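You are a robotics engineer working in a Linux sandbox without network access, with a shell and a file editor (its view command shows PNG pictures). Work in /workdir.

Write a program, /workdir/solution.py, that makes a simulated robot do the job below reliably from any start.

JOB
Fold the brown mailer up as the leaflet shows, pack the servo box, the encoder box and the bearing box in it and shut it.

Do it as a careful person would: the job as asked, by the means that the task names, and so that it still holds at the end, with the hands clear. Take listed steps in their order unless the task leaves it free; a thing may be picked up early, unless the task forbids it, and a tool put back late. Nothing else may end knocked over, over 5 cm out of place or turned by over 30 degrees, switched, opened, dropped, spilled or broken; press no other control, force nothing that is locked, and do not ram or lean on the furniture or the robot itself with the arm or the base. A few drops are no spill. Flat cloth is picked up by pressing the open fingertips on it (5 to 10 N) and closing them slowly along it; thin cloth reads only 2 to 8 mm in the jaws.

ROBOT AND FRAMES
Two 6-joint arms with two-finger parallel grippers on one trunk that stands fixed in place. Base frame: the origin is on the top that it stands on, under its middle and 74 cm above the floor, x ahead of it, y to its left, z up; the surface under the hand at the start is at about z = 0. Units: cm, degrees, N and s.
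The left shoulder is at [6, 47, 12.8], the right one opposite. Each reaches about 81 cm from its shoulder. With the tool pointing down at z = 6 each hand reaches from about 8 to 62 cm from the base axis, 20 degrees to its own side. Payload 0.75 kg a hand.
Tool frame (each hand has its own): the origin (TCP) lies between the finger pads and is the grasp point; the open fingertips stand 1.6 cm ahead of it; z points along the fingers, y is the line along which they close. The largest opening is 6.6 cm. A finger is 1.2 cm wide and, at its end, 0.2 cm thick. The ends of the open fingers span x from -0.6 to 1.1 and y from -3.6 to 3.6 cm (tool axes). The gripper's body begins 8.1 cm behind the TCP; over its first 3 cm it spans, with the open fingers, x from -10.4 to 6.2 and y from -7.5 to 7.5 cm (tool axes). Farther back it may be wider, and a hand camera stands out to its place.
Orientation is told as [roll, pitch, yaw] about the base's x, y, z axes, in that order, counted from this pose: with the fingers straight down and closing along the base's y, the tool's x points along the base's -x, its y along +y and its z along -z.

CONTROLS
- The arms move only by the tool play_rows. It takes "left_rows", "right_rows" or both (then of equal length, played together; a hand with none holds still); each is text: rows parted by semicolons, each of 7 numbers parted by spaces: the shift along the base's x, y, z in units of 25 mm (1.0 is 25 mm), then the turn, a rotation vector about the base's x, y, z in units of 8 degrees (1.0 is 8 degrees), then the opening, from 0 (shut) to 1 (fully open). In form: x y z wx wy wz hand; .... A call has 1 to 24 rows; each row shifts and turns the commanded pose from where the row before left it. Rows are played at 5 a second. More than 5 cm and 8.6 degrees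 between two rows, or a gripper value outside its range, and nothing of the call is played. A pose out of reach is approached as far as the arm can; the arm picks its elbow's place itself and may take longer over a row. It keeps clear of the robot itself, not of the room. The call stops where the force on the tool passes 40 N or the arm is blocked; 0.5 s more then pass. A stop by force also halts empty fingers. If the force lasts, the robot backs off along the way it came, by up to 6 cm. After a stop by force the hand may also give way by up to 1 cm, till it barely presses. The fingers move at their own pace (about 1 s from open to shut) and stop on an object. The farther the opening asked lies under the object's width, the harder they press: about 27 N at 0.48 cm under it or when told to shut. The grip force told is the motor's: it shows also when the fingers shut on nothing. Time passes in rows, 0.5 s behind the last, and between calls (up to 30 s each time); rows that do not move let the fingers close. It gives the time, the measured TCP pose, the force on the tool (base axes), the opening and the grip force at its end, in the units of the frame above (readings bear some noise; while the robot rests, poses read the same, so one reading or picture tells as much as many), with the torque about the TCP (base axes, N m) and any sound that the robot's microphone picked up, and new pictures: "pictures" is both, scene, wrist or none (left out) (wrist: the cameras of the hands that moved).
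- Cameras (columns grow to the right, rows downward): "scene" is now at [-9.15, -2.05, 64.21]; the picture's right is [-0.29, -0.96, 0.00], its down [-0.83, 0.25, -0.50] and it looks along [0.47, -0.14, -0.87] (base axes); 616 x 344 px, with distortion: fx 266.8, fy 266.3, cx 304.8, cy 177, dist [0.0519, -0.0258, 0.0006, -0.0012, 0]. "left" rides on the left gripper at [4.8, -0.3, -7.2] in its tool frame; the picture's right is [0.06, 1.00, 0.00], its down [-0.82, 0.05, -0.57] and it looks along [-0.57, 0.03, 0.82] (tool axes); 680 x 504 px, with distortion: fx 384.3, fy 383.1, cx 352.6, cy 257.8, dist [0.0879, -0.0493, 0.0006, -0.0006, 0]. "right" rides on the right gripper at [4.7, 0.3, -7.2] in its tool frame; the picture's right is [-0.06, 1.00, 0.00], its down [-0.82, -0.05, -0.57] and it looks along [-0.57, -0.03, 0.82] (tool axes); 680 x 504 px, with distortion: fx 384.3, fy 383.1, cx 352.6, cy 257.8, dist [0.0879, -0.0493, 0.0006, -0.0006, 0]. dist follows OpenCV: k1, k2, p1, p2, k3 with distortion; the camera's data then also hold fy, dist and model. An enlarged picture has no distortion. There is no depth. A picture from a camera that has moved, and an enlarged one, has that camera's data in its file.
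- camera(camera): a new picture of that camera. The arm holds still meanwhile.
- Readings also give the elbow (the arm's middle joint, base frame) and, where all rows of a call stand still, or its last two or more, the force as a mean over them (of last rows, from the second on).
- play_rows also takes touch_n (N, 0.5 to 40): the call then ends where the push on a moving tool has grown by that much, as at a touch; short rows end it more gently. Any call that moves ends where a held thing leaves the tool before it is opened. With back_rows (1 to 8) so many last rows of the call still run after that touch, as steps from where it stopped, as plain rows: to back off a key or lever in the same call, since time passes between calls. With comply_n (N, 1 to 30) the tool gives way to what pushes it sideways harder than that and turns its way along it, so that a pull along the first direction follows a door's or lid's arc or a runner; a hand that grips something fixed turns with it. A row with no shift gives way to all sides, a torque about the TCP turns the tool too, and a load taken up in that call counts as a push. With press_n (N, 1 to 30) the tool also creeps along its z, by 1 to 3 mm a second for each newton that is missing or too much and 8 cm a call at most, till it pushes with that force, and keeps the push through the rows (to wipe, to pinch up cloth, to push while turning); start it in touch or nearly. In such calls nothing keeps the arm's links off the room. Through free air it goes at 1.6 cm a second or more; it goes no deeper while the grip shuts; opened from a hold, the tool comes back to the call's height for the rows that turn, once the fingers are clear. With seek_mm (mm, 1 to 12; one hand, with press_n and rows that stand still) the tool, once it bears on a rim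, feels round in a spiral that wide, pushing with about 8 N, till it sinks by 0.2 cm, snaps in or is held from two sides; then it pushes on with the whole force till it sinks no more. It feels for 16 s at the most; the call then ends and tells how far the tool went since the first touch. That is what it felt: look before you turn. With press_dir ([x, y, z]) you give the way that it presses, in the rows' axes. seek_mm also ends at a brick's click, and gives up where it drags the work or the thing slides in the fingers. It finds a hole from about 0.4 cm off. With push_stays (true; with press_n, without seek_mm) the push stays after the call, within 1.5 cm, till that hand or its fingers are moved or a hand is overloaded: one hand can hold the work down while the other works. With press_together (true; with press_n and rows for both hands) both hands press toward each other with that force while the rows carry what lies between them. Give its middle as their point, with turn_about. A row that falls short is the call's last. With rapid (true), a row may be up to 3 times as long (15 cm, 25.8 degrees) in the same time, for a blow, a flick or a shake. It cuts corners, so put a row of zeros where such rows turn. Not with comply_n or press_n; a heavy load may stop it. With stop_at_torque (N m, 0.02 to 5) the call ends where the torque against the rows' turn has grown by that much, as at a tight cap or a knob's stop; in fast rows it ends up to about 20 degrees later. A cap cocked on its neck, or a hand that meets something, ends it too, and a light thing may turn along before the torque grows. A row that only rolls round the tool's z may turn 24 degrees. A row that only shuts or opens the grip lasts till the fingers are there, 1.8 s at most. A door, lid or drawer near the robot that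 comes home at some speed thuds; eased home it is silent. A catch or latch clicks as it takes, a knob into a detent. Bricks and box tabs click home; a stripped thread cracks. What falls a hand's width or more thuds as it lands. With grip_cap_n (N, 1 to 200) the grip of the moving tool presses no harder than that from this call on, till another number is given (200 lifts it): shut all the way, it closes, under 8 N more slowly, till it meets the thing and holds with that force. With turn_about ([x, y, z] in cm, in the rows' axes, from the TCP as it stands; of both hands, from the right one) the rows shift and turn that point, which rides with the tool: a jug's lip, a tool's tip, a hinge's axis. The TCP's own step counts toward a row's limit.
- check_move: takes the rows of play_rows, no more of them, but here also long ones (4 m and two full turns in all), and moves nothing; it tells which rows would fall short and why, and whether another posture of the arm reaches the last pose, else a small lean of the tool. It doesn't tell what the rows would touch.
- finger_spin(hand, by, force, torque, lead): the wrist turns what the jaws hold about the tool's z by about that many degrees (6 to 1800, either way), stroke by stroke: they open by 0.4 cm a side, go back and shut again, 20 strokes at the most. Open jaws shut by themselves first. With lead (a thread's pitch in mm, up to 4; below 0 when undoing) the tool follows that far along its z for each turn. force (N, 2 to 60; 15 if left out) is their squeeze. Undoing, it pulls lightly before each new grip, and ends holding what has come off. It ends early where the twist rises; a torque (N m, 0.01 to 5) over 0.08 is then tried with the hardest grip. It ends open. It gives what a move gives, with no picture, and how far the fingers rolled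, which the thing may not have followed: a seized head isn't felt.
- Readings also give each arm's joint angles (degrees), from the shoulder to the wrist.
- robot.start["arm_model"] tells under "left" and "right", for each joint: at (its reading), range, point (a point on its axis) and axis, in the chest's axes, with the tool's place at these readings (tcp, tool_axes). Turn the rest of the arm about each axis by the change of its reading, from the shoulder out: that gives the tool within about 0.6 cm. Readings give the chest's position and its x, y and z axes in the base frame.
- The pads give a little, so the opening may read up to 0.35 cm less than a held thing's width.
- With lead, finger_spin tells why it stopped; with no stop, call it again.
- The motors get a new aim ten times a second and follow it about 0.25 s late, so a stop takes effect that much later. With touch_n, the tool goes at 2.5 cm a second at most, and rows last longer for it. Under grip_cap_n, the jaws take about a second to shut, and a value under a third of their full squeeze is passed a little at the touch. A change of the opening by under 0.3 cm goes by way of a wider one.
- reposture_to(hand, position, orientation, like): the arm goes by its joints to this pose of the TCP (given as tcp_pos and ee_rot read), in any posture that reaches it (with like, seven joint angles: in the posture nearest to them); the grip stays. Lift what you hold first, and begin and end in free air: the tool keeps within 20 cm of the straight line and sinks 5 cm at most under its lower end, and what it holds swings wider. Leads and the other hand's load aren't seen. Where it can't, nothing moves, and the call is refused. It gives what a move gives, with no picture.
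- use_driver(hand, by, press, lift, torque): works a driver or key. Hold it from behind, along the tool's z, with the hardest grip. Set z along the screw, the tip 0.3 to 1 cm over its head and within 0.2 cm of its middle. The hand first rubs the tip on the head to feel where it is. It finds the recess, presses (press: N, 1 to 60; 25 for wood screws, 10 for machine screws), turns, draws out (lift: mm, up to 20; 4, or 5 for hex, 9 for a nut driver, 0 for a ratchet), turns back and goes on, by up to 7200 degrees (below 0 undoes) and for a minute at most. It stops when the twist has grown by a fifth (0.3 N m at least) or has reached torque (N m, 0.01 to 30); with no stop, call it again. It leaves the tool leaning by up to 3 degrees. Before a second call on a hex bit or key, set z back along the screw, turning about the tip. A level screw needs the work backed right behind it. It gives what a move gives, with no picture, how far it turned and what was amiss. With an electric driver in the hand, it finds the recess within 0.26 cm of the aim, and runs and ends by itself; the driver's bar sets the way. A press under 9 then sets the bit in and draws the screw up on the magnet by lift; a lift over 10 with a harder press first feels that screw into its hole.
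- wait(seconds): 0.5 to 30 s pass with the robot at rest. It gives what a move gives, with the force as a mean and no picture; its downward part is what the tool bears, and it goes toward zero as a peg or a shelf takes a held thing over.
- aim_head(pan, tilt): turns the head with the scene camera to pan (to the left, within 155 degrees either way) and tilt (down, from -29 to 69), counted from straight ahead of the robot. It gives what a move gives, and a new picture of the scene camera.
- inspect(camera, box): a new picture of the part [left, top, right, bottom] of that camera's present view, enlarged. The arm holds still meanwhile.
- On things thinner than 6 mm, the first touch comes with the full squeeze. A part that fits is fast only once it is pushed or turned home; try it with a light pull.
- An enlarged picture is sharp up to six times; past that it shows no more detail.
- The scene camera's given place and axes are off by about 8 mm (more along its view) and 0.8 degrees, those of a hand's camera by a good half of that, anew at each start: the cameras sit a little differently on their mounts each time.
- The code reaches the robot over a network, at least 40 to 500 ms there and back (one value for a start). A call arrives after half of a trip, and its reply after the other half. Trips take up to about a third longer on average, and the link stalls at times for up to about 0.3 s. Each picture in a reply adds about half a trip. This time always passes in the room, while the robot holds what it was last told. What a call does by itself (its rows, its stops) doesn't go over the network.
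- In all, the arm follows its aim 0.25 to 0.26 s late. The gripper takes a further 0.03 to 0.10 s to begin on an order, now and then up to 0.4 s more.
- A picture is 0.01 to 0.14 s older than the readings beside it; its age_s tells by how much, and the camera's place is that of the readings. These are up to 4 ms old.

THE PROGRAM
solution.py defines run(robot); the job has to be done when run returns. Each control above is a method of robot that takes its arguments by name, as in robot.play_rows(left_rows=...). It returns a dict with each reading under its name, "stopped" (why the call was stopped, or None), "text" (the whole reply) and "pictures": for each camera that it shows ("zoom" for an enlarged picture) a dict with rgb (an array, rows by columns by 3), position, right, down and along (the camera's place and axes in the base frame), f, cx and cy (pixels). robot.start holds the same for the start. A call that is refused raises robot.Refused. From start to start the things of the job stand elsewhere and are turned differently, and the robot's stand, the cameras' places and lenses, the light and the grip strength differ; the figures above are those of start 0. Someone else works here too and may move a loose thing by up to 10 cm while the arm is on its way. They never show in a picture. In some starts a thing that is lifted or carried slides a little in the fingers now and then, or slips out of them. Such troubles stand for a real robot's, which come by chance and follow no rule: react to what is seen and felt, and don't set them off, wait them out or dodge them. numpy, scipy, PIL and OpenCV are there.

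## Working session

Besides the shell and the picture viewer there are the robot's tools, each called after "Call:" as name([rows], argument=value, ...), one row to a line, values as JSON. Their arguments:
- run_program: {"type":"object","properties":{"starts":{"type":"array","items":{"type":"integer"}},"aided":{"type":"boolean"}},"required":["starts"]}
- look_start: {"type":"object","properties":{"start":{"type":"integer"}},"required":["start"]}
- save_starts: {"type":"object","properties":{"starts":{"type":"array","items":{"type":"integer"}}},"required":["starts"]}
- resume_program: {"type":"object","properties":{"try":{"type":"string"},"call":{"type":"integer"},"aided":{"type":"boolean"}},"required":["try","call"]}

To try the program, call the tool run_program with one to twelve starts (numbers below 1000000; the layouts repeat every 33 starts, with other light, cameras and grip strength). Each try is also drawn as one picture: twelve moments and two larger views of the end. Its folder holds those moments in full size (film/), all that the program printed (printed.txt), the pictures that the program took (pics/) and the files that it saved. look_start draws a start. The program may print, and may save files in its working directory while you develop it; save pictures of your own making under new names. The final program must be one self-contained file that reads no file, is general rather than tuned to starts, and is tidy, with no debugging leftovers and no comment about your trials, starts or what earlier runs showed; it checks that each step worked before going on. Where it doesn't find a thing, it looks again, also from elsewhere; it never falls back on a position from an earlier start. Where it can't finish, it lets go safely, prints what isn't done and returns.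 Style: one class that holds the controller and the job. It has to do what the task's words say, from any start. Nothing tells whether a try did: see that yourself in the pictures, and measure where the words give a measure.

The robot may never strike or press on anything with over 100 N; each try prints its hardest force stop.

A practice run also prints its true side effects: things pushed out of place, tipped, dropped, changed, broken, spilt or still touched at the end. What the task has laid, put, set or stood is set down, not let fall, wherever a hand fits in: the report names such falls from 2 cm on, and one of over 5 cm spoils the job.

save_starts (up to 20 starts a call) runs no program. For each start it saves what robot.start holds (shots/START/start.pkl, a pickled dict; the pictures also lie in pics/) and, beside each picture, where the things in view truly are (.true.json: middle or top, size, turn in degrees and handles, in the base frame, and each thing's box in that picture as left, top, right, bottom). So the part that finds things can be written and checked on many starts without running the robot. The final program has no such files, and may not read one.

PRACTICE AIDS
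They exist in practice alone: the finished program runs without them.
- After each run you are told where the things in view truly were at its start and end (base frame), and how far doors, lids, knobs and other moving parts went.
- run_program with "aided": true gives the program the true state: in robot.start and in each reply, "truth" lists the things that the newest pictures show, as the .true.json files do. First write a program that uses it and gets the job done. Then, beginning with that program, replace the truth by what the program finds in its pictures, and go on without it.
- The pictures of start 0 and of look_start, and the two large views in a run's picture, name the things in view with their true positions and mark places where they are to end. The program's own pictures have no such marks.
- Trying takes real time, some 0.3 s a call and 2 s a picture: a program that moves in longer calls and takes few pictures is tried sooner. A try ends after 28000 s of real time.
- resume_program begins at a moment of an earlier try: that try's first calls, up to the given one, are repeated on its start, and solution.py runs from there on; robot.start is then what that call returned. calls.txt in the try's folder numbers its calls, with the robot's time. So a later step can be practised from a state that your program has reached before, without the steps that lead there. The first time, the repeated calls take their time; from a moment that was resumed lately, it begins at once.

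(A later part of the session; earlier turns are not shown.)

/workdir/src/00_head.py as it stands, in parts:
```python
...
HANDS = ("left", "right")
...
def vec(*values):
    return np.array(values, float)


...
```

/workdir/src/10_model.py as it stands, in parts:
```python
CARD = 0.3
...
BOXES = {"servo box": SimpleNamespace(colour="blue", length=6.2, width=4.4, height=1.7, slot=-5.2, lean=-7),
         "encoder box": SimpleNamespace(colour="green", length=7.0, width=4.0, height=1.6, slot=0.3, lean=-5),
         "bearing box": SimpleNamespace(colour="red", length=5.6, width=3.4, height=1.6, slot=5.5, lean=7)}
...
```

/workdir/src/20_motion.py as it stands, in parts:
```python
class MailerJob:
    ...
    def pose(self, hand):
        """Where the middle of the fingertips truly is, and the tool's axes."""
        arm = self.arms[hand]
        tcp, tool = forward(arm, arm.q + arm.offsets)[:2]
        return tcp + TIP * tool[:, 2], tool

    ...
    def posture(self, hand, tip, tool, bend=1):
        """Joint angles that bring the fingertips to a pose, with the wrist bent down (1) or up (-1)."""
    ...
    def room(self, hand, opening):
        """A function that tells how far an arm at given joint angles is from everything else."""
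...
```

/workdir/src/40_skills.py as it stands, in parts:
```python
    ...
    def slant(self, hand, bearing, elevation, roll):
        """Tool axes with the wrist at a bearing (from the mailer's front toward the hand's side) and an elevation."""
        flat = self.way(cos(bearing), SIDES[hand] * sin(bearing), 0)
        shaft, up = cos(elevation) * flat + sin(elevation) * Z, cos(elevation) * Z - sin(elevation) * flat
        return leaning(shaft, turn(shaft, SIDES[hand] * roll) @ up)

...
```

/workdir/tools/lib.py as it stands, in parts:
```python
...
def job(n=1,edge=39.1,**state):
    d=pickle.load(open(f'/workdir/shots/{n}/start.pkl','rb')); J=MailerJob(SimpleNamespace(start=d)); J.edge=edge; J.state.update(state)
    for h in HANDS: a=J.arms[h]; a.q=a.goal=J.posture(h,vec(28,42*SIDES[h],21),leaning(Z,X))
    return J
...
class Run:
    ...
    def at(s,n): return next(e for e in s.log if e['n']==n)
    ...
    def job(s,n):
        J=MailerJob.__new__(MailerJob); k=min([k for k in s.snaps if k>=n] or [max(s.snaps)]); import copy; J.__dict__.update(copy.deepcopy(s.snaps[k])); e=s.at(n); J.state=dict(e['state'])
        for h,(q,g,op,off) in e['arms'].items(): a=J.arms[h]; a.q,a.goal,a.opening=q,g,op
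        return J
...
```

View /workdir/runs/064_start7/film.png

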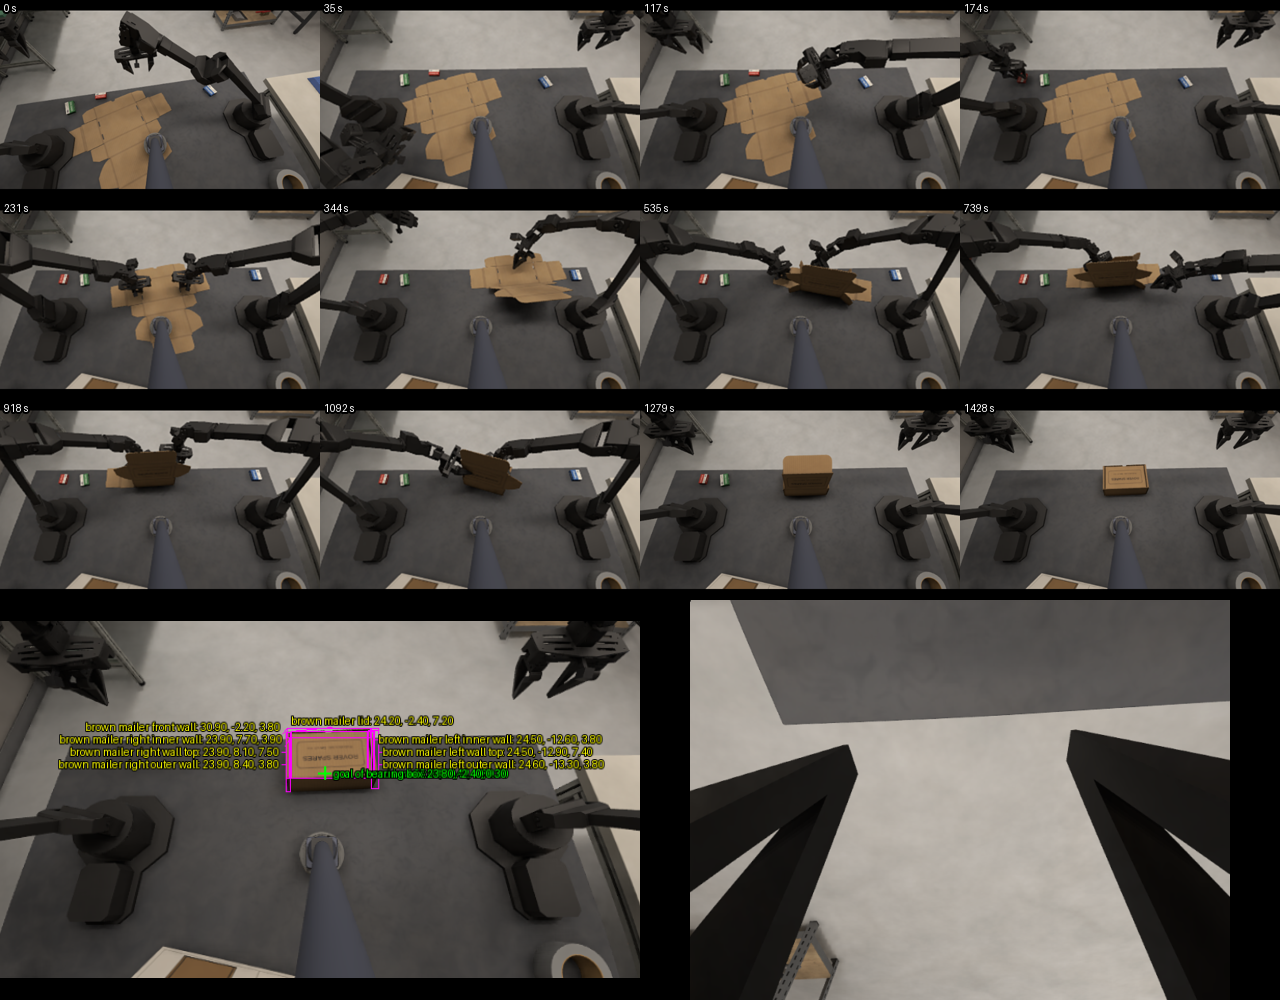

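```bash
cd /workdir && grep -h calibrated runs/064*/trace.txt | cut -c1-150; sed -n 3,14p runs/064_start6/trace.txt | cut -c1-200; python3 tools/cl.py 064_start6 70 100 | cut -c1-130; python3 - <<'E'
exec(open('/workdir/tools/lib.py').read())
R=Run('064_start0'); J=R.job(487); print({k:round(v) for k,v in J.state.items()})
tool=J.slant('left',30,76,150); place=J.at(2,4.5,CARD); place=place+(0.6*abs(tool[2,0])+.2*abs(tool[2,1]))*Z
q=J.posture('left',place+10*Z,tool); c=J.room('left',6.6); print('end',q,c(q),J.room('left',0)(q),'start',J.arms['left'].goal,c(J.arms['left'].goal),J.arms['left'].opening,J.pose('right')[0],J.pose('left')[0])
E
```

```text
#53 calibrated True edge 38.7 [-0.2 -0.3 -0.1] [-0.1 -0.  -0.2  1.4  0.1 -1. ] [ 0.   0.2  0.1 -1.   0.7 -2.1] real=266
#52 calibrated True edge 39.1 [ 0.2  0.  -0.2] [-1.7 -0.4  0.4  4.9 -0.7 -1.4] [-0.6  0.3 -0.3  1.3  0.2  2.2] real=229
#56 calibrated True edge 39.1 [0.3 0.1 0.2] [ 0.4  0.2 -0.3 -0.9 -0.4  1.2] [-0.2 -0.2  0.3  1.  -1.2  3.4] real=294
#53 calibrated True edge 38.9 [-0.  -0.1 -0.1] [ 0.4  0.4 -0.2 -0.6 -0.6 -2. ] [-0.1  0.1  0.2 -0.8 -0.1 -2.8] real=260
#52 calibrated True edge 38.0 [-0.9 -0.3 -0.2] [ 0.9  0.5  0.  -1.3  0.7  3.8] [ 0.2  0.   0.  -1.4  3.2  2.3] real=262
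#52 calibrated True edge 34.0 [ 0.1 -0.  -0.3] [ 0.   0.1 -0.1  0.5 -0.5 -0.9] [-1.  -0.3 -0.   2.1  1.1 -0.7] real=225
#52 calibrated True edge 38.5 [-0.3 -0.1 -0.5] [ 0.2  0.1 -0.6  0.4  1.   3.7] [ 1.8  0.2 -0.3 -5.3  1.3  2.4] real=253
#51 calibrated True edge 34.0 [ 0.1 -0.1  0.2] [ 0.7  0.   0.2 -2.  -0.6  1. ] [ 0.7  0.2 -0.5 -1.5 -0.1  1.4] real=232
#53 calibrated True edge 38.5 [-0.4  0.2 -0.2] [ 1.5  0.4  0.  -4.2 -0.1  3.5] [ 0.5 -0.1 -0.1 -1.1  1.3 -1.9] real=286
#52 calibrated True edge 39.1 [0.4 0.2 0.2] [-1.6 -0.7  0.2  4.2  0.1 -0.5] [ 0.8 -0.1  0.2 -0.4 -2.5 -0.4] real=258
#50 calibrated True edge 34.0 [ 0.3 -0.3 -0.8] [ 0.8 -0.4 -0.  -0.7 -1.5 -0.5] [ 0.5  0.6 -0.5 -3.2  1.   0.1] real=244
#52 == 1 clear_table
#53 clear the boxes away t=152 real=262
#70    measure x=21.6(+0.4) y=-9.3 yaw=8  
#70 clear the boxes away t=176 real=292
#84 TROUBLE the encoder box is no longer where it was ['move_one', 'pick']
#87    measure x=21.6(+0.4) y=-9.3 yaw=8  
#87 clear the boxes away t=210 real=336
#90 SHORT ['go', 'press'] left  row 4 (row 4: the arm would meet the robot's body; short by 0.6 cm and
#114    measure x=21.6(+0.4) y=-9.3 yaw=8  
#114 == 2 raise_walls
#114 lift the back wall t=251 real=391
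#114 slide the blank t=251 real=391
70 look/look_at inspect  
71 go/peer  l[-8.6 35.0 10.6] miss[0.1 -0.0 0.0] F[-1 11 -2] op6.6  
72 look/peer camera  
73 go/press  l[-9.4 40.4 8.2] miss[0.1 0.0 0.0] F[-0 -11 0] op0.0  
74 go/press  l[-9.2 41.2 7.5] miss[0.1 -0.1 -0.0] F[-2 -11 0] op0.0  
75 press/draw_out  l[-9.5 41.5 3.1] miss[-0.1 0.2 0.0] F[0 -2 6] op0.0  
76 press/draw_out  l[-9.3 41.4 2.0] miss[0.1 0.1 -0.1] F[-0 -1 7] op0.0  
77 press/draw_out 5 l[-9.4 40.7 1.7] miss[-0.1 -0.7 -0.5] F[-0 -2 7] op0.0  
78 draw_out/pick 5 l[-5.2 35.7 0.1] miss[-0.1 -0.1 -2.1] F[-1 9 4] op0.0  
79 back_out/draw_out 1 l[-5.1 35.6 0.0] miss[-0.0 -0.2 -2.1] F[-2 9 8] op0.0  
80 back_out/draw_out  l[-5.2 35.4 1.3] miss[-0.1 -0.1 -0.2] F[-2 1 -10] op0.0  
81 back_out/draw_out  l[-5.2 34.6 5.3] miss[0.1 -0.0 -0.1] F[1 -0 -9] op0.0  
82 go/pick  l[-6.8 37.3 9.5] miss[-0.2 -0.1 -0.0] F[-1 -11 1] op6.6  
83 pick/move_one  l[-6.5 37.5 9.5] miss[0.1 0.1 -0.0] F[-0 -12 -1] op6.6  
84 look/pick camera  
85 go/stand_by  l[13.6 49.8 21.2] miss[-0.3 -0.3 0.2] F[-3 -1 -7] op6.6  
86 look/spot_boxe camera  
87 look/look_at inspect  
88 go/peer  l[-15.0 39.9 10.8] miss[0.2 0.0 -0.1] F[-0 -2 6] op6.6  
89 look/peer camera  
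90 go/press  l[-13.7 45.0 7.9] miss[-0.2 -0.4 0.3] F[-4 -10 1] op0.0  
91 press/draw_out  l[-13.6 45.3 3.3] miss[-0.1 -0.1 0.2] F[1 -2 7] op0.0  
92 press/draw_out  l[-13.6 45.4 2.3] miss[-0.1 -0.0 0.1] F[1 -1 7] op0.0  
93 press/draw_out 5 l[-13.7 45.2 1.7] miss[-0.2 -0.2 -0.5] F[1 -2 7] op0.0  
94 draw_out/pick 5 l[-10.7 39.6 1.5] miss[-0.4 0.4 -0.7] F[-1 15 14] op0.0  
95 back_out/draw_out 1 l[-10.5 39.0 1.6] miss[-0.2 -0.2 -0.6] F[-0 7 4] op0.0  
96 back_out/draw_out  l[-10.5 38.9 2.9] miss[-0.1 -0.1 -0.2] F[-1 -1 -10] op0.0  
97 back_out/draw_out  l[-10.7 38.1 6.9] miss[0.2 -0.0 -0.1] F[1 -1 -10] op0.0  
98 go/pick  l[-12.0 40.9 9.5] miss[-0.0 0.0 -0.0] F[-2 -10 2] op6.6  
99 pick/move_one  l[-11.8 40.9 9.5] miss[0.1 -0.0 -0.0] F[-2 -2 -6] op6.6  
100 look/pick camera  
{'floor': 0, 'front': 90, 'back': 91, 'lid': -2, 'tuck': 0, 'left front ear': 90, 'left back ear': 90, 'left wing': 91, 'left outer': 90, 'left top': 81, 'left inner': 99, 'right front ear': 90, 'right back ear': 90, 'right wing': 0, 'right outer': 88, 'right top': 81, 'right inner': 99, 'x': 26, 'y': 2, 'yaw': 20}
end [56.79 16.85 89.73 12.93 70.04 73.17] 0.7216255238638456 0.7216255238638456 start [ 12.89 -25.26 115.36  -1.37  90.07  13.73] 14.8645673149462 6.41 [35.4   1.39 11.81] [28.07 42.13 20.88]
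```

```bash
cd /workdir && cat > /tmp/do.py <<'E'
exec(open('/workdir/tools/lib.py').read())
np.set_printoptions(precision=1,floatmode='fixed')
for f in sorted(glob.glob('/workdir/runs/%s*/log.pkl'%sys.argv[1])):
    r=f.split('/')[-2]; R=Run(r); L=R.log; things={}
    for i,e in enumerate(L):
        for t in e.get('truth',[]):
            if t['name'] in BOXES: things[t['name']]=t
        if e['who'][0]=='draw_out' and e['call']=='play_rows':
            h='left' if 'left_rows' in e['args'] else 'right'
            t0=R.job(L[i-1]['n']).pose(h)[0]; t1=R.job(e['n']).pose(h)[0]
            def boxes(k):
                for x in L[k::-1] if k<i else L[k:]:
                    for t in x.get('truth',[]):
                        if t['name']==name and x['pictures']: return t
            name=min(things,key=lambda n:np.linalg.norm(t0[:2]-things[n]['centre'][:2])); a,b=boxes(i-1),boxes(i+1)
            print(r[9:],name[0],'tip',t0,'->',t1,'box',a['centre'][:2],a['yaw'],'->',b['centre'][:2],b['yaw'],'F',np.array(L[i-1][h+'_force']).round(),np.array(e[h+'_force']).round())
E
python3 /tmp/do.py 064; python3 /tmp/do.py 063
```

```text
0 s tip [ 21.7 -48.3   1.6] -> [ 28.2 -48.6   1.6] box [22.2, -48.0] 18.0 -> [29.0, -48.0] 18.0 F [ 2.0  2.0 13.0] [-12.0  -0.0  10.0]
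12 e tip [15.9 33.8  1.6] -> [21.6 30.8  1.6] box [15.7, 33.7] 175.0 -> [21.9, 30.6] 175.0 F [ 0.0  1.0 14.0] [-12.0  11.0  11.0]
13 s tip [ 21.9 -50.8   1.7] -> [ 28.5 -51.6   1.7] box [21.6, -51.0] 49.0 -> [28.5, -51.8] 48.0 F [-2.0  1.0 12.0] [-15.0  -0.0  12.0]
16 b tip [14.5 35.2  1.6] -> [19.9 31.7  1.5] box [15.0, 35.2] 84.0 -> [20.8, 31.4] 85.0 F [ 0.0 -0.0 10.0] [-11.0   9.0  10.0]
16 s tip [ 21.9 -51.1   1.7] -> [ 28.3 -52.0   1.7] box [22.9, -50.8] 110.0 -> [29.5, -51.6] 111.0 F [-1.0 -1.0 15.0] [-16.0   1.0  11.0]
18 s tip [ 21.3 -45.8   1.8] -> [ 27.9 -45.5   1.8] box [21.4, -45.8] -12.0 -> [28.0, -45.5] -12.0 F [-0.0 -1.0 15.0] [-13.0  -1.0   9.0]
4 s tip [ 19.5 -36.0   1.8] -> [ 25.7 -33.8   1.8] box [19.5, -35.8] -45.0 -> [25.9, -33.7] -45.0 F [-2.0 -3.0 14.0] [-14.0  -7.0  13.0]
6 e tip [ 6.2 29.4  1.7] -> [11.1 25.1  0.1] box [6.2, 29.9] -47.0 -> [1.3, 33.5] -47.0 F [ 0.0 -2.0  7.0] [-3.0  9.0  4.0]
6 e tip [ 1.3 33.3  1.7] -> [ 5.1 28.2  1.5] box [1.3, 33.5] -47.0 -> [5.4, 27.9] -47.0 F [ 1.0 -2.0  7.0] [-3.0 14.0 14.0]
10 s tip [ 21.2 -47.1   1.8] -> [ 27.7 -47.3   1.7] box [20.8, -47.6] 126.0 -> [27.7, -47.8] 126.0 F [ 6.0 -4.0 16.0] [-17.0  -1.0  13.0]
11 b tip [11.5 34.1  1.7] -> [16.4 31.3  0.2] box [11.0, 34.3] -148.0 -> [17.7, 27.9] -150.0 F [-0.0 -2.0  7.0] [ 3.0 -3.0  1.0]
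3 s tip [ 20.2 -44.9   1.6] -> [ 26.8 -44.6   1.6] box [20.1, -45.0] -133.0 -> [27.1, -44.6] -133.0 F [ 0.0  0.0 10.0] [-16.0   1.0  14.0]
3 b tip [10.6 32.5  1.6] -> [16.2 28.9  1.5] box [10.3, 32.3] -127.0 -> [16.2, 28.4] -128.0 F [-1.0  2.0 14.0] [-11.0  13.0  13.0]
```

```bash
cd /workdir && cat > /tmp/slide.py <<'E'
exec(open('/workdir/tools/lib.py').read())
np.set_printoptions(precision=1,floatmode='fixed')
for f in sorted(sum((glob.glob('/workdir/runs/%s*/log.pkl'%a) for a in sys.argv[1:]),[])):
    r=f.split('/')[-2]; R=Run(r); L=R.log; out=[]; cur=None; J=R.job(L[-1]['n'])
    for e in L:
        for h in HANDS:
            if h+'_rows' not in e['args']: continue
            a=J.arms[h]; a.q=e['arms'][h][0]; tip,tool=J.pose(h); op=e[h+'_opening']
            near=[t for t in e.get('truth',[]) if t['name'] in BOXES and np.linalg.norm(tip-t['centre'])<3.5]
            if near and e[h+'_grip_force']>10 and op>2.5:
                t=near[0]; rel=(vec(*t['centre'])-tip)@tool
                if cur is None: cur=[t['name'][0],rel,0,0,e['time_s'],0,0]
                cur[2]=max(cur[2],np.linalg.norm(rel-cur[1])); cur[3]=max(cur[3],t.get('tilt',0)); cur[5]=e['time_s']; cur[6]=max(cur[6],tip[2])
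            elif cur: out.append('%s %.1f/%.0f %.0fs z%.0f'%(cur[0],cur[2],cur[3],cur[5]-cur[4],cur[6])); cur=None
    print(r,' | '.join(out))
E
python3 /tmp/slide.py 064 063 059
```

```text
059_start1 e 0.4/7 7s z5 | b 0.1/1 7s z5
059_start11 s 1.0/1 9s z5 | e 1.1/1 8s z5
059_start15 e 0.6/0 7s z5 | s 0.4/0 7s z5 | b 0.5/1 7s z5 | e 0.4/5 10s z11 | b 0.3/8 9s z11 | s 0.2/7 9s z11
059_start19 e 0.4/0 7s z5 | s 0.4/1 6s z5 | b 0.2/1 7s z5 | e 0.5/6 10s z11 | b 0.4/8 9s z11 | s 0.2/7 10s z11
063_start10 e 0.6/1 8s z5 | s 0.6/0 8s z5 | b 1.0/0 9s z5 | s 0.6/7 12s z11 | e 1.2/6 12s z11 | b 0.9/7 11s z11
063_start11 s 1.0/1 9s z5 | e 1.1/1 8s z5 | b 0.4/0 7s z5 | s 0.9/8 10s z11 | e 0.8/6 11s z11 | b 0.6/8 10s z11
063_start18 e 0.1/1 6s z5 | s 0.1/0 5s z5 | b 0.2/0 7s z5
063_start3 e 0.5/0 7s z5 | s 0.2/1 6s z5 | b 0.5/1 7s z5 | s 0.3/7 10s z11 | e 0.4/6 10s z11 | b 0.3/7 9s z11
063_start4 b 0.2/0 7s z5
063_start7 b 1.0/1 9s z5 | s 0.2/0 6s z5
064_start0 e 0.3/0 7s z5 | s 0.2/0 6s z5 | b 0.1/1 8s z5
064_start12 s 0.2/0 7s z5 | b 0.2/1 7s z5 | e 0.1/0 5s z5 | s 0.2/7 9s z11 | e 0.3/6 9s z11 | b 0.4/7 10s z11
064_start13 e 0.4/0 9s z5 | b 0.4/2 8s z5 | s 0.2/7 11s z11 | e 0.1/6 12s z11 | b 0.1/7 11s z11
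064_start14 b 0.2/0 7s z5 | s 0.3/1 8s z5 | e 0.1/0 5s z5 | s 0.7/8 10s z11 | e 0.3/6 10s z11 | b 0.7/9 10s z11
064_start16 e 0.3/0 6s z5 | b 0.6/1 8s z5 | s 1.1/7 10s z11 | e 0.5/6 10s z11 | b 0.4/7 10s z11
064_start18 e 0.1/0 6s z5 | s 0.1/0 5s z5 | b 0.3/1 7s z5 | s 0.2/7 10s z11 | e 0.3/6 10s z11 | b 0.3/7 10s z11
064_start2 b 0.2/1 7s z5 | e 0.3/0 7s z5 | s 0.7/8 10s z11 | e 0.4/6 10s z11 | b 0.4/8 10s z11
064_start4 b 0.2/1 7s z5 | s 0.3/1 7s z5 | e 0.1/1 7s z5 | s 0.3/7 10s z11 | e 0.1/6 10s z11 | b 0.1/7 10s z11
064_start5 e 0.2/1 8s z5 | s 0.2/0 6s z5 | b 0.2/1 6s z5 | s 0.2/7 10s z11 | e 0.3/6 11s z11 | b 0.2/7 10s z11
064_start6 b 0.3/0 6s z5 | e 0.6/1 7s z5 | s 0.5/7 10s z11 | e 0.5/6 10s z11 | b 0.5/7 10s z11
064_start7 b 0.9/1 9s z5 | s 0.2/1 6s z5 | s 0.4/7 10s z11 | e 0.6/6 10s z11 | b 0.7/8 11s z11
```

```bash
cd /workdir && wc -l src/* && cat src/00_head.py src/10_model.py
```

```text
  125 src/00_head.py
  100 src/10_model.py
   92 src/15_vision.py
  274 src/20_motion.py
  319 src/30_sight.py
  545 src/40_skills.py
  192 src/50_boxes.py
    4 src/90_run.py
 1651 total
"""Folds a roll-end mailer from its flat blank, packs three small boxes in it and shuts it.

Flat card offers the fingers no edge to get under, so each panel is first brought over the table's
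front edge. Creases spring back, so each is folded well past square and held, while the other hand
pins the mailer down. The mailer is followed in the pictures with a model of its hinged panels.

Units are cm and degrees. The mailer's own frame has its origin in the middle of the floor,
x toward the front wall (the one with the notch) and z up.
"""
import re
from types import SimpleNamespace

import cv2
import numpy as np
from scipy.optimize import least_squares
from scipy.spatial.distance import cdist
from scipy.spatial.transform import Rotation

HANDS = ("left", "right")
OTHER = {"left": "right", "right": "left"}
JOINTS = [0, 1, 3, 4, 5, 6]
FULL_OPENING = 6.6
TIP = 1.6
X, Y, Z = np.eye(3)
DOWN = [0, 0, -1]
MAST, BASE = 4.0, 15.2
REACH_PER_DEGREE = np.array([0.8, 0.8, 0.7, 0.3, 0.4, 0.2])
FOLDED = np.array([180, 180, 160, 180, 180, 180])

# How far each joint trails its aim: dead band, its growth with the weight's torque, and sag.
DEAD_BAND = np.array([0.2, 0.42, 0.45, 0.32, 0.3, 0.32])
DEAD_BAND_PER_NM = np.array([0, 0.12, 0, 0, 0, 0])
SAG_PER_NM = np.array([0, 0.22, 0.08, 0.66, 0.3, 0])


def vec(*values):
    return np.array(values, float)


def unit(v):
    v = np.asarray(v, float)
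    return v / np.linalg.norm(v)


def cos(degrees):
    return np.cos(np.radians(degrees))


def sin(degrees):
    return np.sin(np.radians(degrees))


def between(value, *rows):
    """Interpolates the other columns of a table by its first."""
    table = np.array(rows, float)
    return [np.interp(value, table[:, 0], column) for column in table.T[1:]]


def steps(start, end, size):
    """Even steps of about a given size that lead from a start, which is left out, to an end."""
    return np.linspace(start, end, max(int(round(abs(end - start) / size)), 1) + 1)[1:]


def skew(v):
    return np.array([[0, -v[2], v[1]], [v[2], 0, -v[0]], [-v[1], v[0], 0]])


def turn(axis, degrees):
    """Rotation matrix about a unit axis."""
    k = skew(axis)
    return np.eye(3) + sin(degrees) * k + (1 - cos(degrees)) * k @ k


def from_rotvec(degrees):
    return Rotation.from_rotvec(degrees, degrees=True).as_matrix()


def to_rotvec(matrix):
    return Rotation.from_matrix(matrix).as_rotvec(degrees=True)


def tool_axes(along, closing):
    """Tool orientation with the fingers along one direction and closing along another."""
    z = unit(along)
    y = unit(closing - z * np.dot(closing, z))
    return np.column_stack([np.cross(y, z), y, z])


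def read_axes(roll_pitch_yaw):
    return Rotation.from_euler("xyz", roll_pitch_yaw, degrees=True).as_matrix() @ np.diag([-1.0, 1, -1])


def forward(arm, q):
    """TCP, tool axes, joint points and joint axes of an arm at the joint angles q."""
    rot, shift = np.eye(3), np.zeros(3)
    points, axes = np.empty((6, 3)), np.empty((6, 3))
    for i in range(6):
        points[i], axes[i] = rot @ arm.points[i] + shift, rot @ arm.axes[i]
        rot = rot @ turn(arm.axes[i], q[i] - arm.at[i])
        shift = points[i] - rot @ arm.points[i]
    return rot @ arm.tcp + shift, rot @ arm.tool, points, axes


def inverse(arm, tcp, tool, q):
    """Joint angles near q that bring the TCP to a pose, and what is left of the error."""
    q = np.array(q, float)
    for _ in range(40):
        place, rot, points, axes = forward(arm, q)
        error = np.r_[tcp - place, 20 * np.radians(to_rotvec(tool @ rot.T))]
        if np.linalg.norm(error) < 2e-3:
            break
        jac = np.vstack([np.cross(axes, place - points).T, 20 * axes.T])
        step = np.degrees(jac.T @ np.linalg.solve(jac @ jac.T + 0.01 * np.eye(6), error))
        q += step / max(1, np.abs(step).max() / 20)
    return q, np.linalg.norm(error)


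def weight_torque(arm, q):
    """Torque (N m) of the arm's own weight about each joint."""
    tcp, tool, points, axes = forward(arm, q)
    torque = np.zeros(6)
    for centre, mass, count in ((points[2], 0.8, 2), (points[4], 0.6, 3), (tcp - 12 * tool[:, 2], 0.7, 6)):
        lever = centre - points[:count]
        torque[:count] += 0.0981 * mass * (lever[:, 0] * axes[:count, 1] - lever[:, 1] * axes[:count, 0])
    return torque
CARD = 0.3
WALL_X, EAR_Y, SIDE_Y, TOP_Y, INNER_Y, END_Y = 6.65, 10.5, 10.82, 18.15, 18.81, 25.9
FRONT_X, LID_X, TUCK_X, WING_Y = 13.9, -14.0, -26.85, 9.67
SIDES = {"left": 1, "right": -1}
WALLS = ("back", "front")
PACKING_PLACE = (24, -3, 0)
PARKING_PLACES = [(28, 52), (28, 42.5), (20, 56), (28, -52), (20, -56)]
BOXES = {"servo box": SimpleNamespace(colour="blue", length=6.2, width=4.4, height=1.7, slot=-5.2, lean=-7),
         "encoder box": SimpleNamespace(colour="green", length=7.0, width=4.0, height=1.6, slot=0.3, lean=-5),
         "bearing box": SimpleNamespace(colour="red", length=5.6, width=3.4, height=1.6, slot=5.5, lean=7)}


def blank_panels():
    """The panels of the flat blank: parent, a point of the crease, the way out from it, and outline."""
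    def mirrored(half):
        return half + [(x, -y) for x, y in half[::-1]]

    def across(half):
        return half + [(-x, y) for x, y in half[::-1]]

    notch = [(FRONT_X - 1.05 * cos(a), 1.05 * sin(a)) for a in (15, 50, 90)]
    panels = {
        "floor": (None, (0, 0), (1, 0), mirrored([(WALL_X, SIDE_Y), (-WALL_X, SIDE_Y)])),
        "front": ("floor", (WALL_X, 0), (1, 0), mirrored(notch + [(FRONT_X, EAR_Y), (WALL_X, EAR_Y)])),
        "back": ("floor", (-WALL_X, 0), (-1, 0), mirrored([(-WALL_X, EAR_Y), (LID_X, EAR_Y)])),
        "lid": ("back", (LID_X, 0), (-1, 0), mirrored([(LID_X, WING_Y), (TUCK_X, WING_Y)])),
        "tuck": ("lid", (TUCK_X, 0), (-1, 0),
                 mirrored([(TUCK_X, 9.25), (-31.6, 9.25), (-32.6, 8.98), (-33.33, 8.25), (-33.6, 7.25)]))}
    ear = [(13.72, EAR_Y), (13.55, 14.25), (12.15, 16.75), (7.35, 16.75), (6.95, 16.35), (6.95, EAR_Y)]
    wing = [(-14.2, WING_Y), (-14.4, 11.2), (-15.3, 12.6), (-17.0, 14.2), (-19.9, 16.1), (-24.2, 16.1), (-26.3, WING_Y)]
    tabs = [(6.35, INNER_Y), (6.1, END_Y), (4.75, END_Y), (4.6, 26.15), (2.4, 26.15), (2.25, END_Y)]
    for side, sign in SIDES.items():
        for name, parent, crease, outline in (
                ("front ear", "front", EAR_Y, ear), ("back ear", "back", EAR_Y, [(-x, y) for x, y in ear]),
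                ("wing", "lid", WING_Y, wing), ("outer", "floor", SIDE_Y, across([(6.8, SIDE_Y), (6.8, TOP_Y)])),
                ("top", f"{side} outer", TOP_Y, across([(6.35, TOP_Y), (6.35, INNER_Y)])),
                ("inner", f"{side} top", INNER_Y, across(tabs))):
            panels[f"{side} {name}"] = (parent, (0, sign * crease), (0, sign), [(x, sign * y) for x, y in outline])
    return {name: SimpleNamespace(parent=parent, crease=vec(*crease, 0), axis=np.cross(vec(*way, 0), Z),
                                  outline=np.array(outline, float))
            for name, (parent, crease, way, outline) in panels.items()}


PANELS = blank_panels()


def panel_pose(state, name):
    """Rotation and shift that take a panel's middle plane from the flat blank to where it is.

    A state holds the floor's place under "x", "y" and "yaw", and each crease's angle under its panel's name.
    """
    return panel_poses(state)[name]


def panel_poses(state):
    poses = {"floor": (turn(Z, state["yaw"]), vec(state["x"], state["y"], CARD / 2))}
    for name, panel in PANELS.items():
        if panel.parent:
            rot, shift = poses[panel.parent]
            folded = rot @ turn(panel.axis, state[name])
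            poses[name] = folded, shift + (rot - folded) @ panel.crease
    return poses


def stacked_poses(state):
    return tuple(np.array(part) for part in zip(*panel_poses(state).values()))


def on_panel(state, name, x, y, inside=0.0):
    """Base-frame place of a point of the flat blank, a given distance to the inside of its panel."""
    rot, shift = panel_pose(state, name)
    return shift + rot @ vec(x, y, inside)


def leaning(shaft, housing):
    """Tool axes with the wrist in one direction from the fingertips and the bulky housing toward another."""
    return tool_axes(-unit(shaft), np.cross(shaft, housing))


def hand_spheres():
    """Spheres that cover a hand: place in tool axes from the fingertips, radius, and share of the opening."""
    spheres = [(4.7, 0, -10.2, 1.5, 0), (-9.5, 0, -12.6, 2.3, 0), (-9.7, 0, -14.8, 2.4, 0), (-6, 0, -14, 2.2, 0)]
    spheres += [(-0.5, 0, -back, 3.6, 0) for back in (14, 17.5, 21.5)]
    for x in (-1, 1):
        spheres += [(1.3 * x, y, -11, 1.6, 0) for y in np.linspace(-6.3, 6.3, 6)]
        spheres += [(x * (0.4 + 0.12 * back), y * (0.1 + 0.2 * back), -back, 0.2 + 0.12 * back, y / 2)
                    for y in (-1, 1) for back in (0.2, 1.2, 2.4, 3.8, 5.4, 7.2, 9)]
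    return np.array(spheres)


HAND = hand_spheres()
LOAD = np.array([(x, y, -0.3, 1.4, 0) for x in (0, -2.4, 2.4) for y in (-1.1, 1.1)])


def arm_spheres(arm, q, opening):
    """Centres and radii of spheres that cover an arm from its fingertips up to its elbow."""
    tcp, tool, points, _ = forward(arm, q + arm.offsets)
    spheres = np.vstack([HAND, LOAD]) if arm.loaded else HAND
    centres = tcp + (spheres[:, :3] + np.outer(spheres[:, 4], opening * Y) + TIP * Z) @ tool.T
    return np.vstack([centres, np.linspace(points[4], points[2], 7)[1:]]), np.r_[spheres[:, 3], [3.5] * 6]
```

```bash
cd /workdir && cat src/15_vision.py
```

```text
def blank_layout():
    """A map of the flat blank, in cells of 1 mm, that tells which panel lies where."""
    cells = np.full((800, 800), -1, np.int16)
    for number, panel in enumerate(PANELS.values()):
        cv2.fillPoly(cells, [np.round(10 * panel.outline + 400).astype(np.int32)], number)
    return cells


def rim_samples():
    """Points along the rims of all panels: the panel's number, the place, and the way out of the panel."""
    samples = []
    for number, panel in enumerate(PANELS.values()):
        winding = np.sign(cv2.contourArea(panel.outline.astype(np.float32), oriented=True))
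        for a, b in zip(panel.outline, np.roll(panel.outline, -1, axis=0)):
            count = int(np.linalg.norm(b - a) / 0.45)
            for share in (np.arange(count) + 1) / (count + 1):
                samples.append((number, *(a + share * (b - a)), 0, *(winding * np.cross(unit([*(b - a), 0]), Z))))
    samples = np.array(samples)
    return samples[:, 0].astype(int), samples[:, 1:4], samples[:, 4:]


LAYOUT = blank_layout()
RIM_PANEL, RIM_PLACE, RIM_OUT = rim_samples()


def dot(a, b):
    return (a * b).sum(-1)


def turned(rots, vectors):
    return np.einsum("nij,nj->ni", rots, vectors)


def first_hit(eye, targets, rots, shifts):
    """For rays from the eye through targets: the share of the way at which they meet card, and which panel."""
    origins = np.einsum("pij,pi->pj", rots, eye - shifts)[:, None]
    rays = (targets - eye) @ rots
    share = -origins[..., 2] / np.where(np.abs(rays[..., 2]) < 1e-9, 1e-9, rays[..., 2])
    cells = np.clip(10 * (origins + share[..., None] * rays) + 400.5, 0, 799).astype(int)
    met = (LAYOUT[cells[..., 1], cells[..., 0]] == np.arange(len(rots))[:, None]) & (share > 0)
    share = np.where(met, share, np.inf)
    return share.min(0), share.argmin(0)


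def behind(eye, targets, centres, radii):
    """Which targets are hidden from the eye by spheres."""
    centres = centres - eye
    outside = np.linalg.norm(centres, axis=1) > radii + 1.5
    centres, radii = centres[outside], radii[outside]
    lengths = np.linalg.norm(targets - eye, axis=1)[:, None]
    along = (targets - eye) @ centres.T / lengths
    nearest = np.clip(along, 0, lengths)
    return (dot(centres, centres) - 2 * along * nearest + nearest ** 2 < radii ** 2).any(1)


def sample(image, pixels):
    pixels = pixels.astype(np.float32)
    return cv2.remap(image, pixels[..., 0], pixels[..., 1], cv2.INTER_LINEAR, borderMode=cv2.BORDER_REPLICATE)


def log_colours(rgb):
    """A picture's brightness, and its red, green and blue free of the colour cast, all on a log scale."""
    logs = np.log(cv2.GaussianBlur(rgb.astype(np.float32), (0, 0), 0.7) + 10)
    light = logs.mean(2)
    tints = logs - light[..., None]
    greys = tints[(np.abs(tints).max(2) < 0.2) & (light > 3.6)]
    return light, *np.moveaxis(logs - (np.median(greys, axis=0) if len(greys) > 3000 else 0), 2, 0)


def card_maps(rgb):
    """The maps in which the mailer's rims are sought."""
    light, red, green, blue = log_colours(rgb)
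    return {"light": light, "warmth": np.exp(red) - np.exp(blue),
            "brown": np.clip(red - blue - 0.7 * np.abs(red + blue - 2 * green), -0.1, 0.55)}


def colour_map(rgb, colour):
    """How strongly each pixel shows the colour of a small box."""
    _, red, green, blue = log_colours(rgb)
    return {"red": red - green - np.abs(green - blue), "green": green - np.maximum(red, blue),
            "blue": blue - (red + green) / 2 - np.maximum(red - green, 0)}[colour]


def label_template(length, width, cell):
    """Brightness and colour of a small box's top with a margin round it: a coloured band beside a white one."""
    y, x = np.meshgrid(*(np.arange(-round(size / 2 / cell) - 5, round(size / 2 / cell) + 6) * cell
                         for size in (width, length)), indexing="ij")
    top = np.clip((length / 2 - np.abs(x)) / cell + 0.5, 0, 1) * np.clip((width / 2 - np.abs(y)) / cell + 0.5, 0, 1)
    band = top * np.clip((y + 0.06 * width) / cell + 0.5, 0, 1)
    return (top - 0.5 * band).astype(np.float32), band.astype(np.float32)
```

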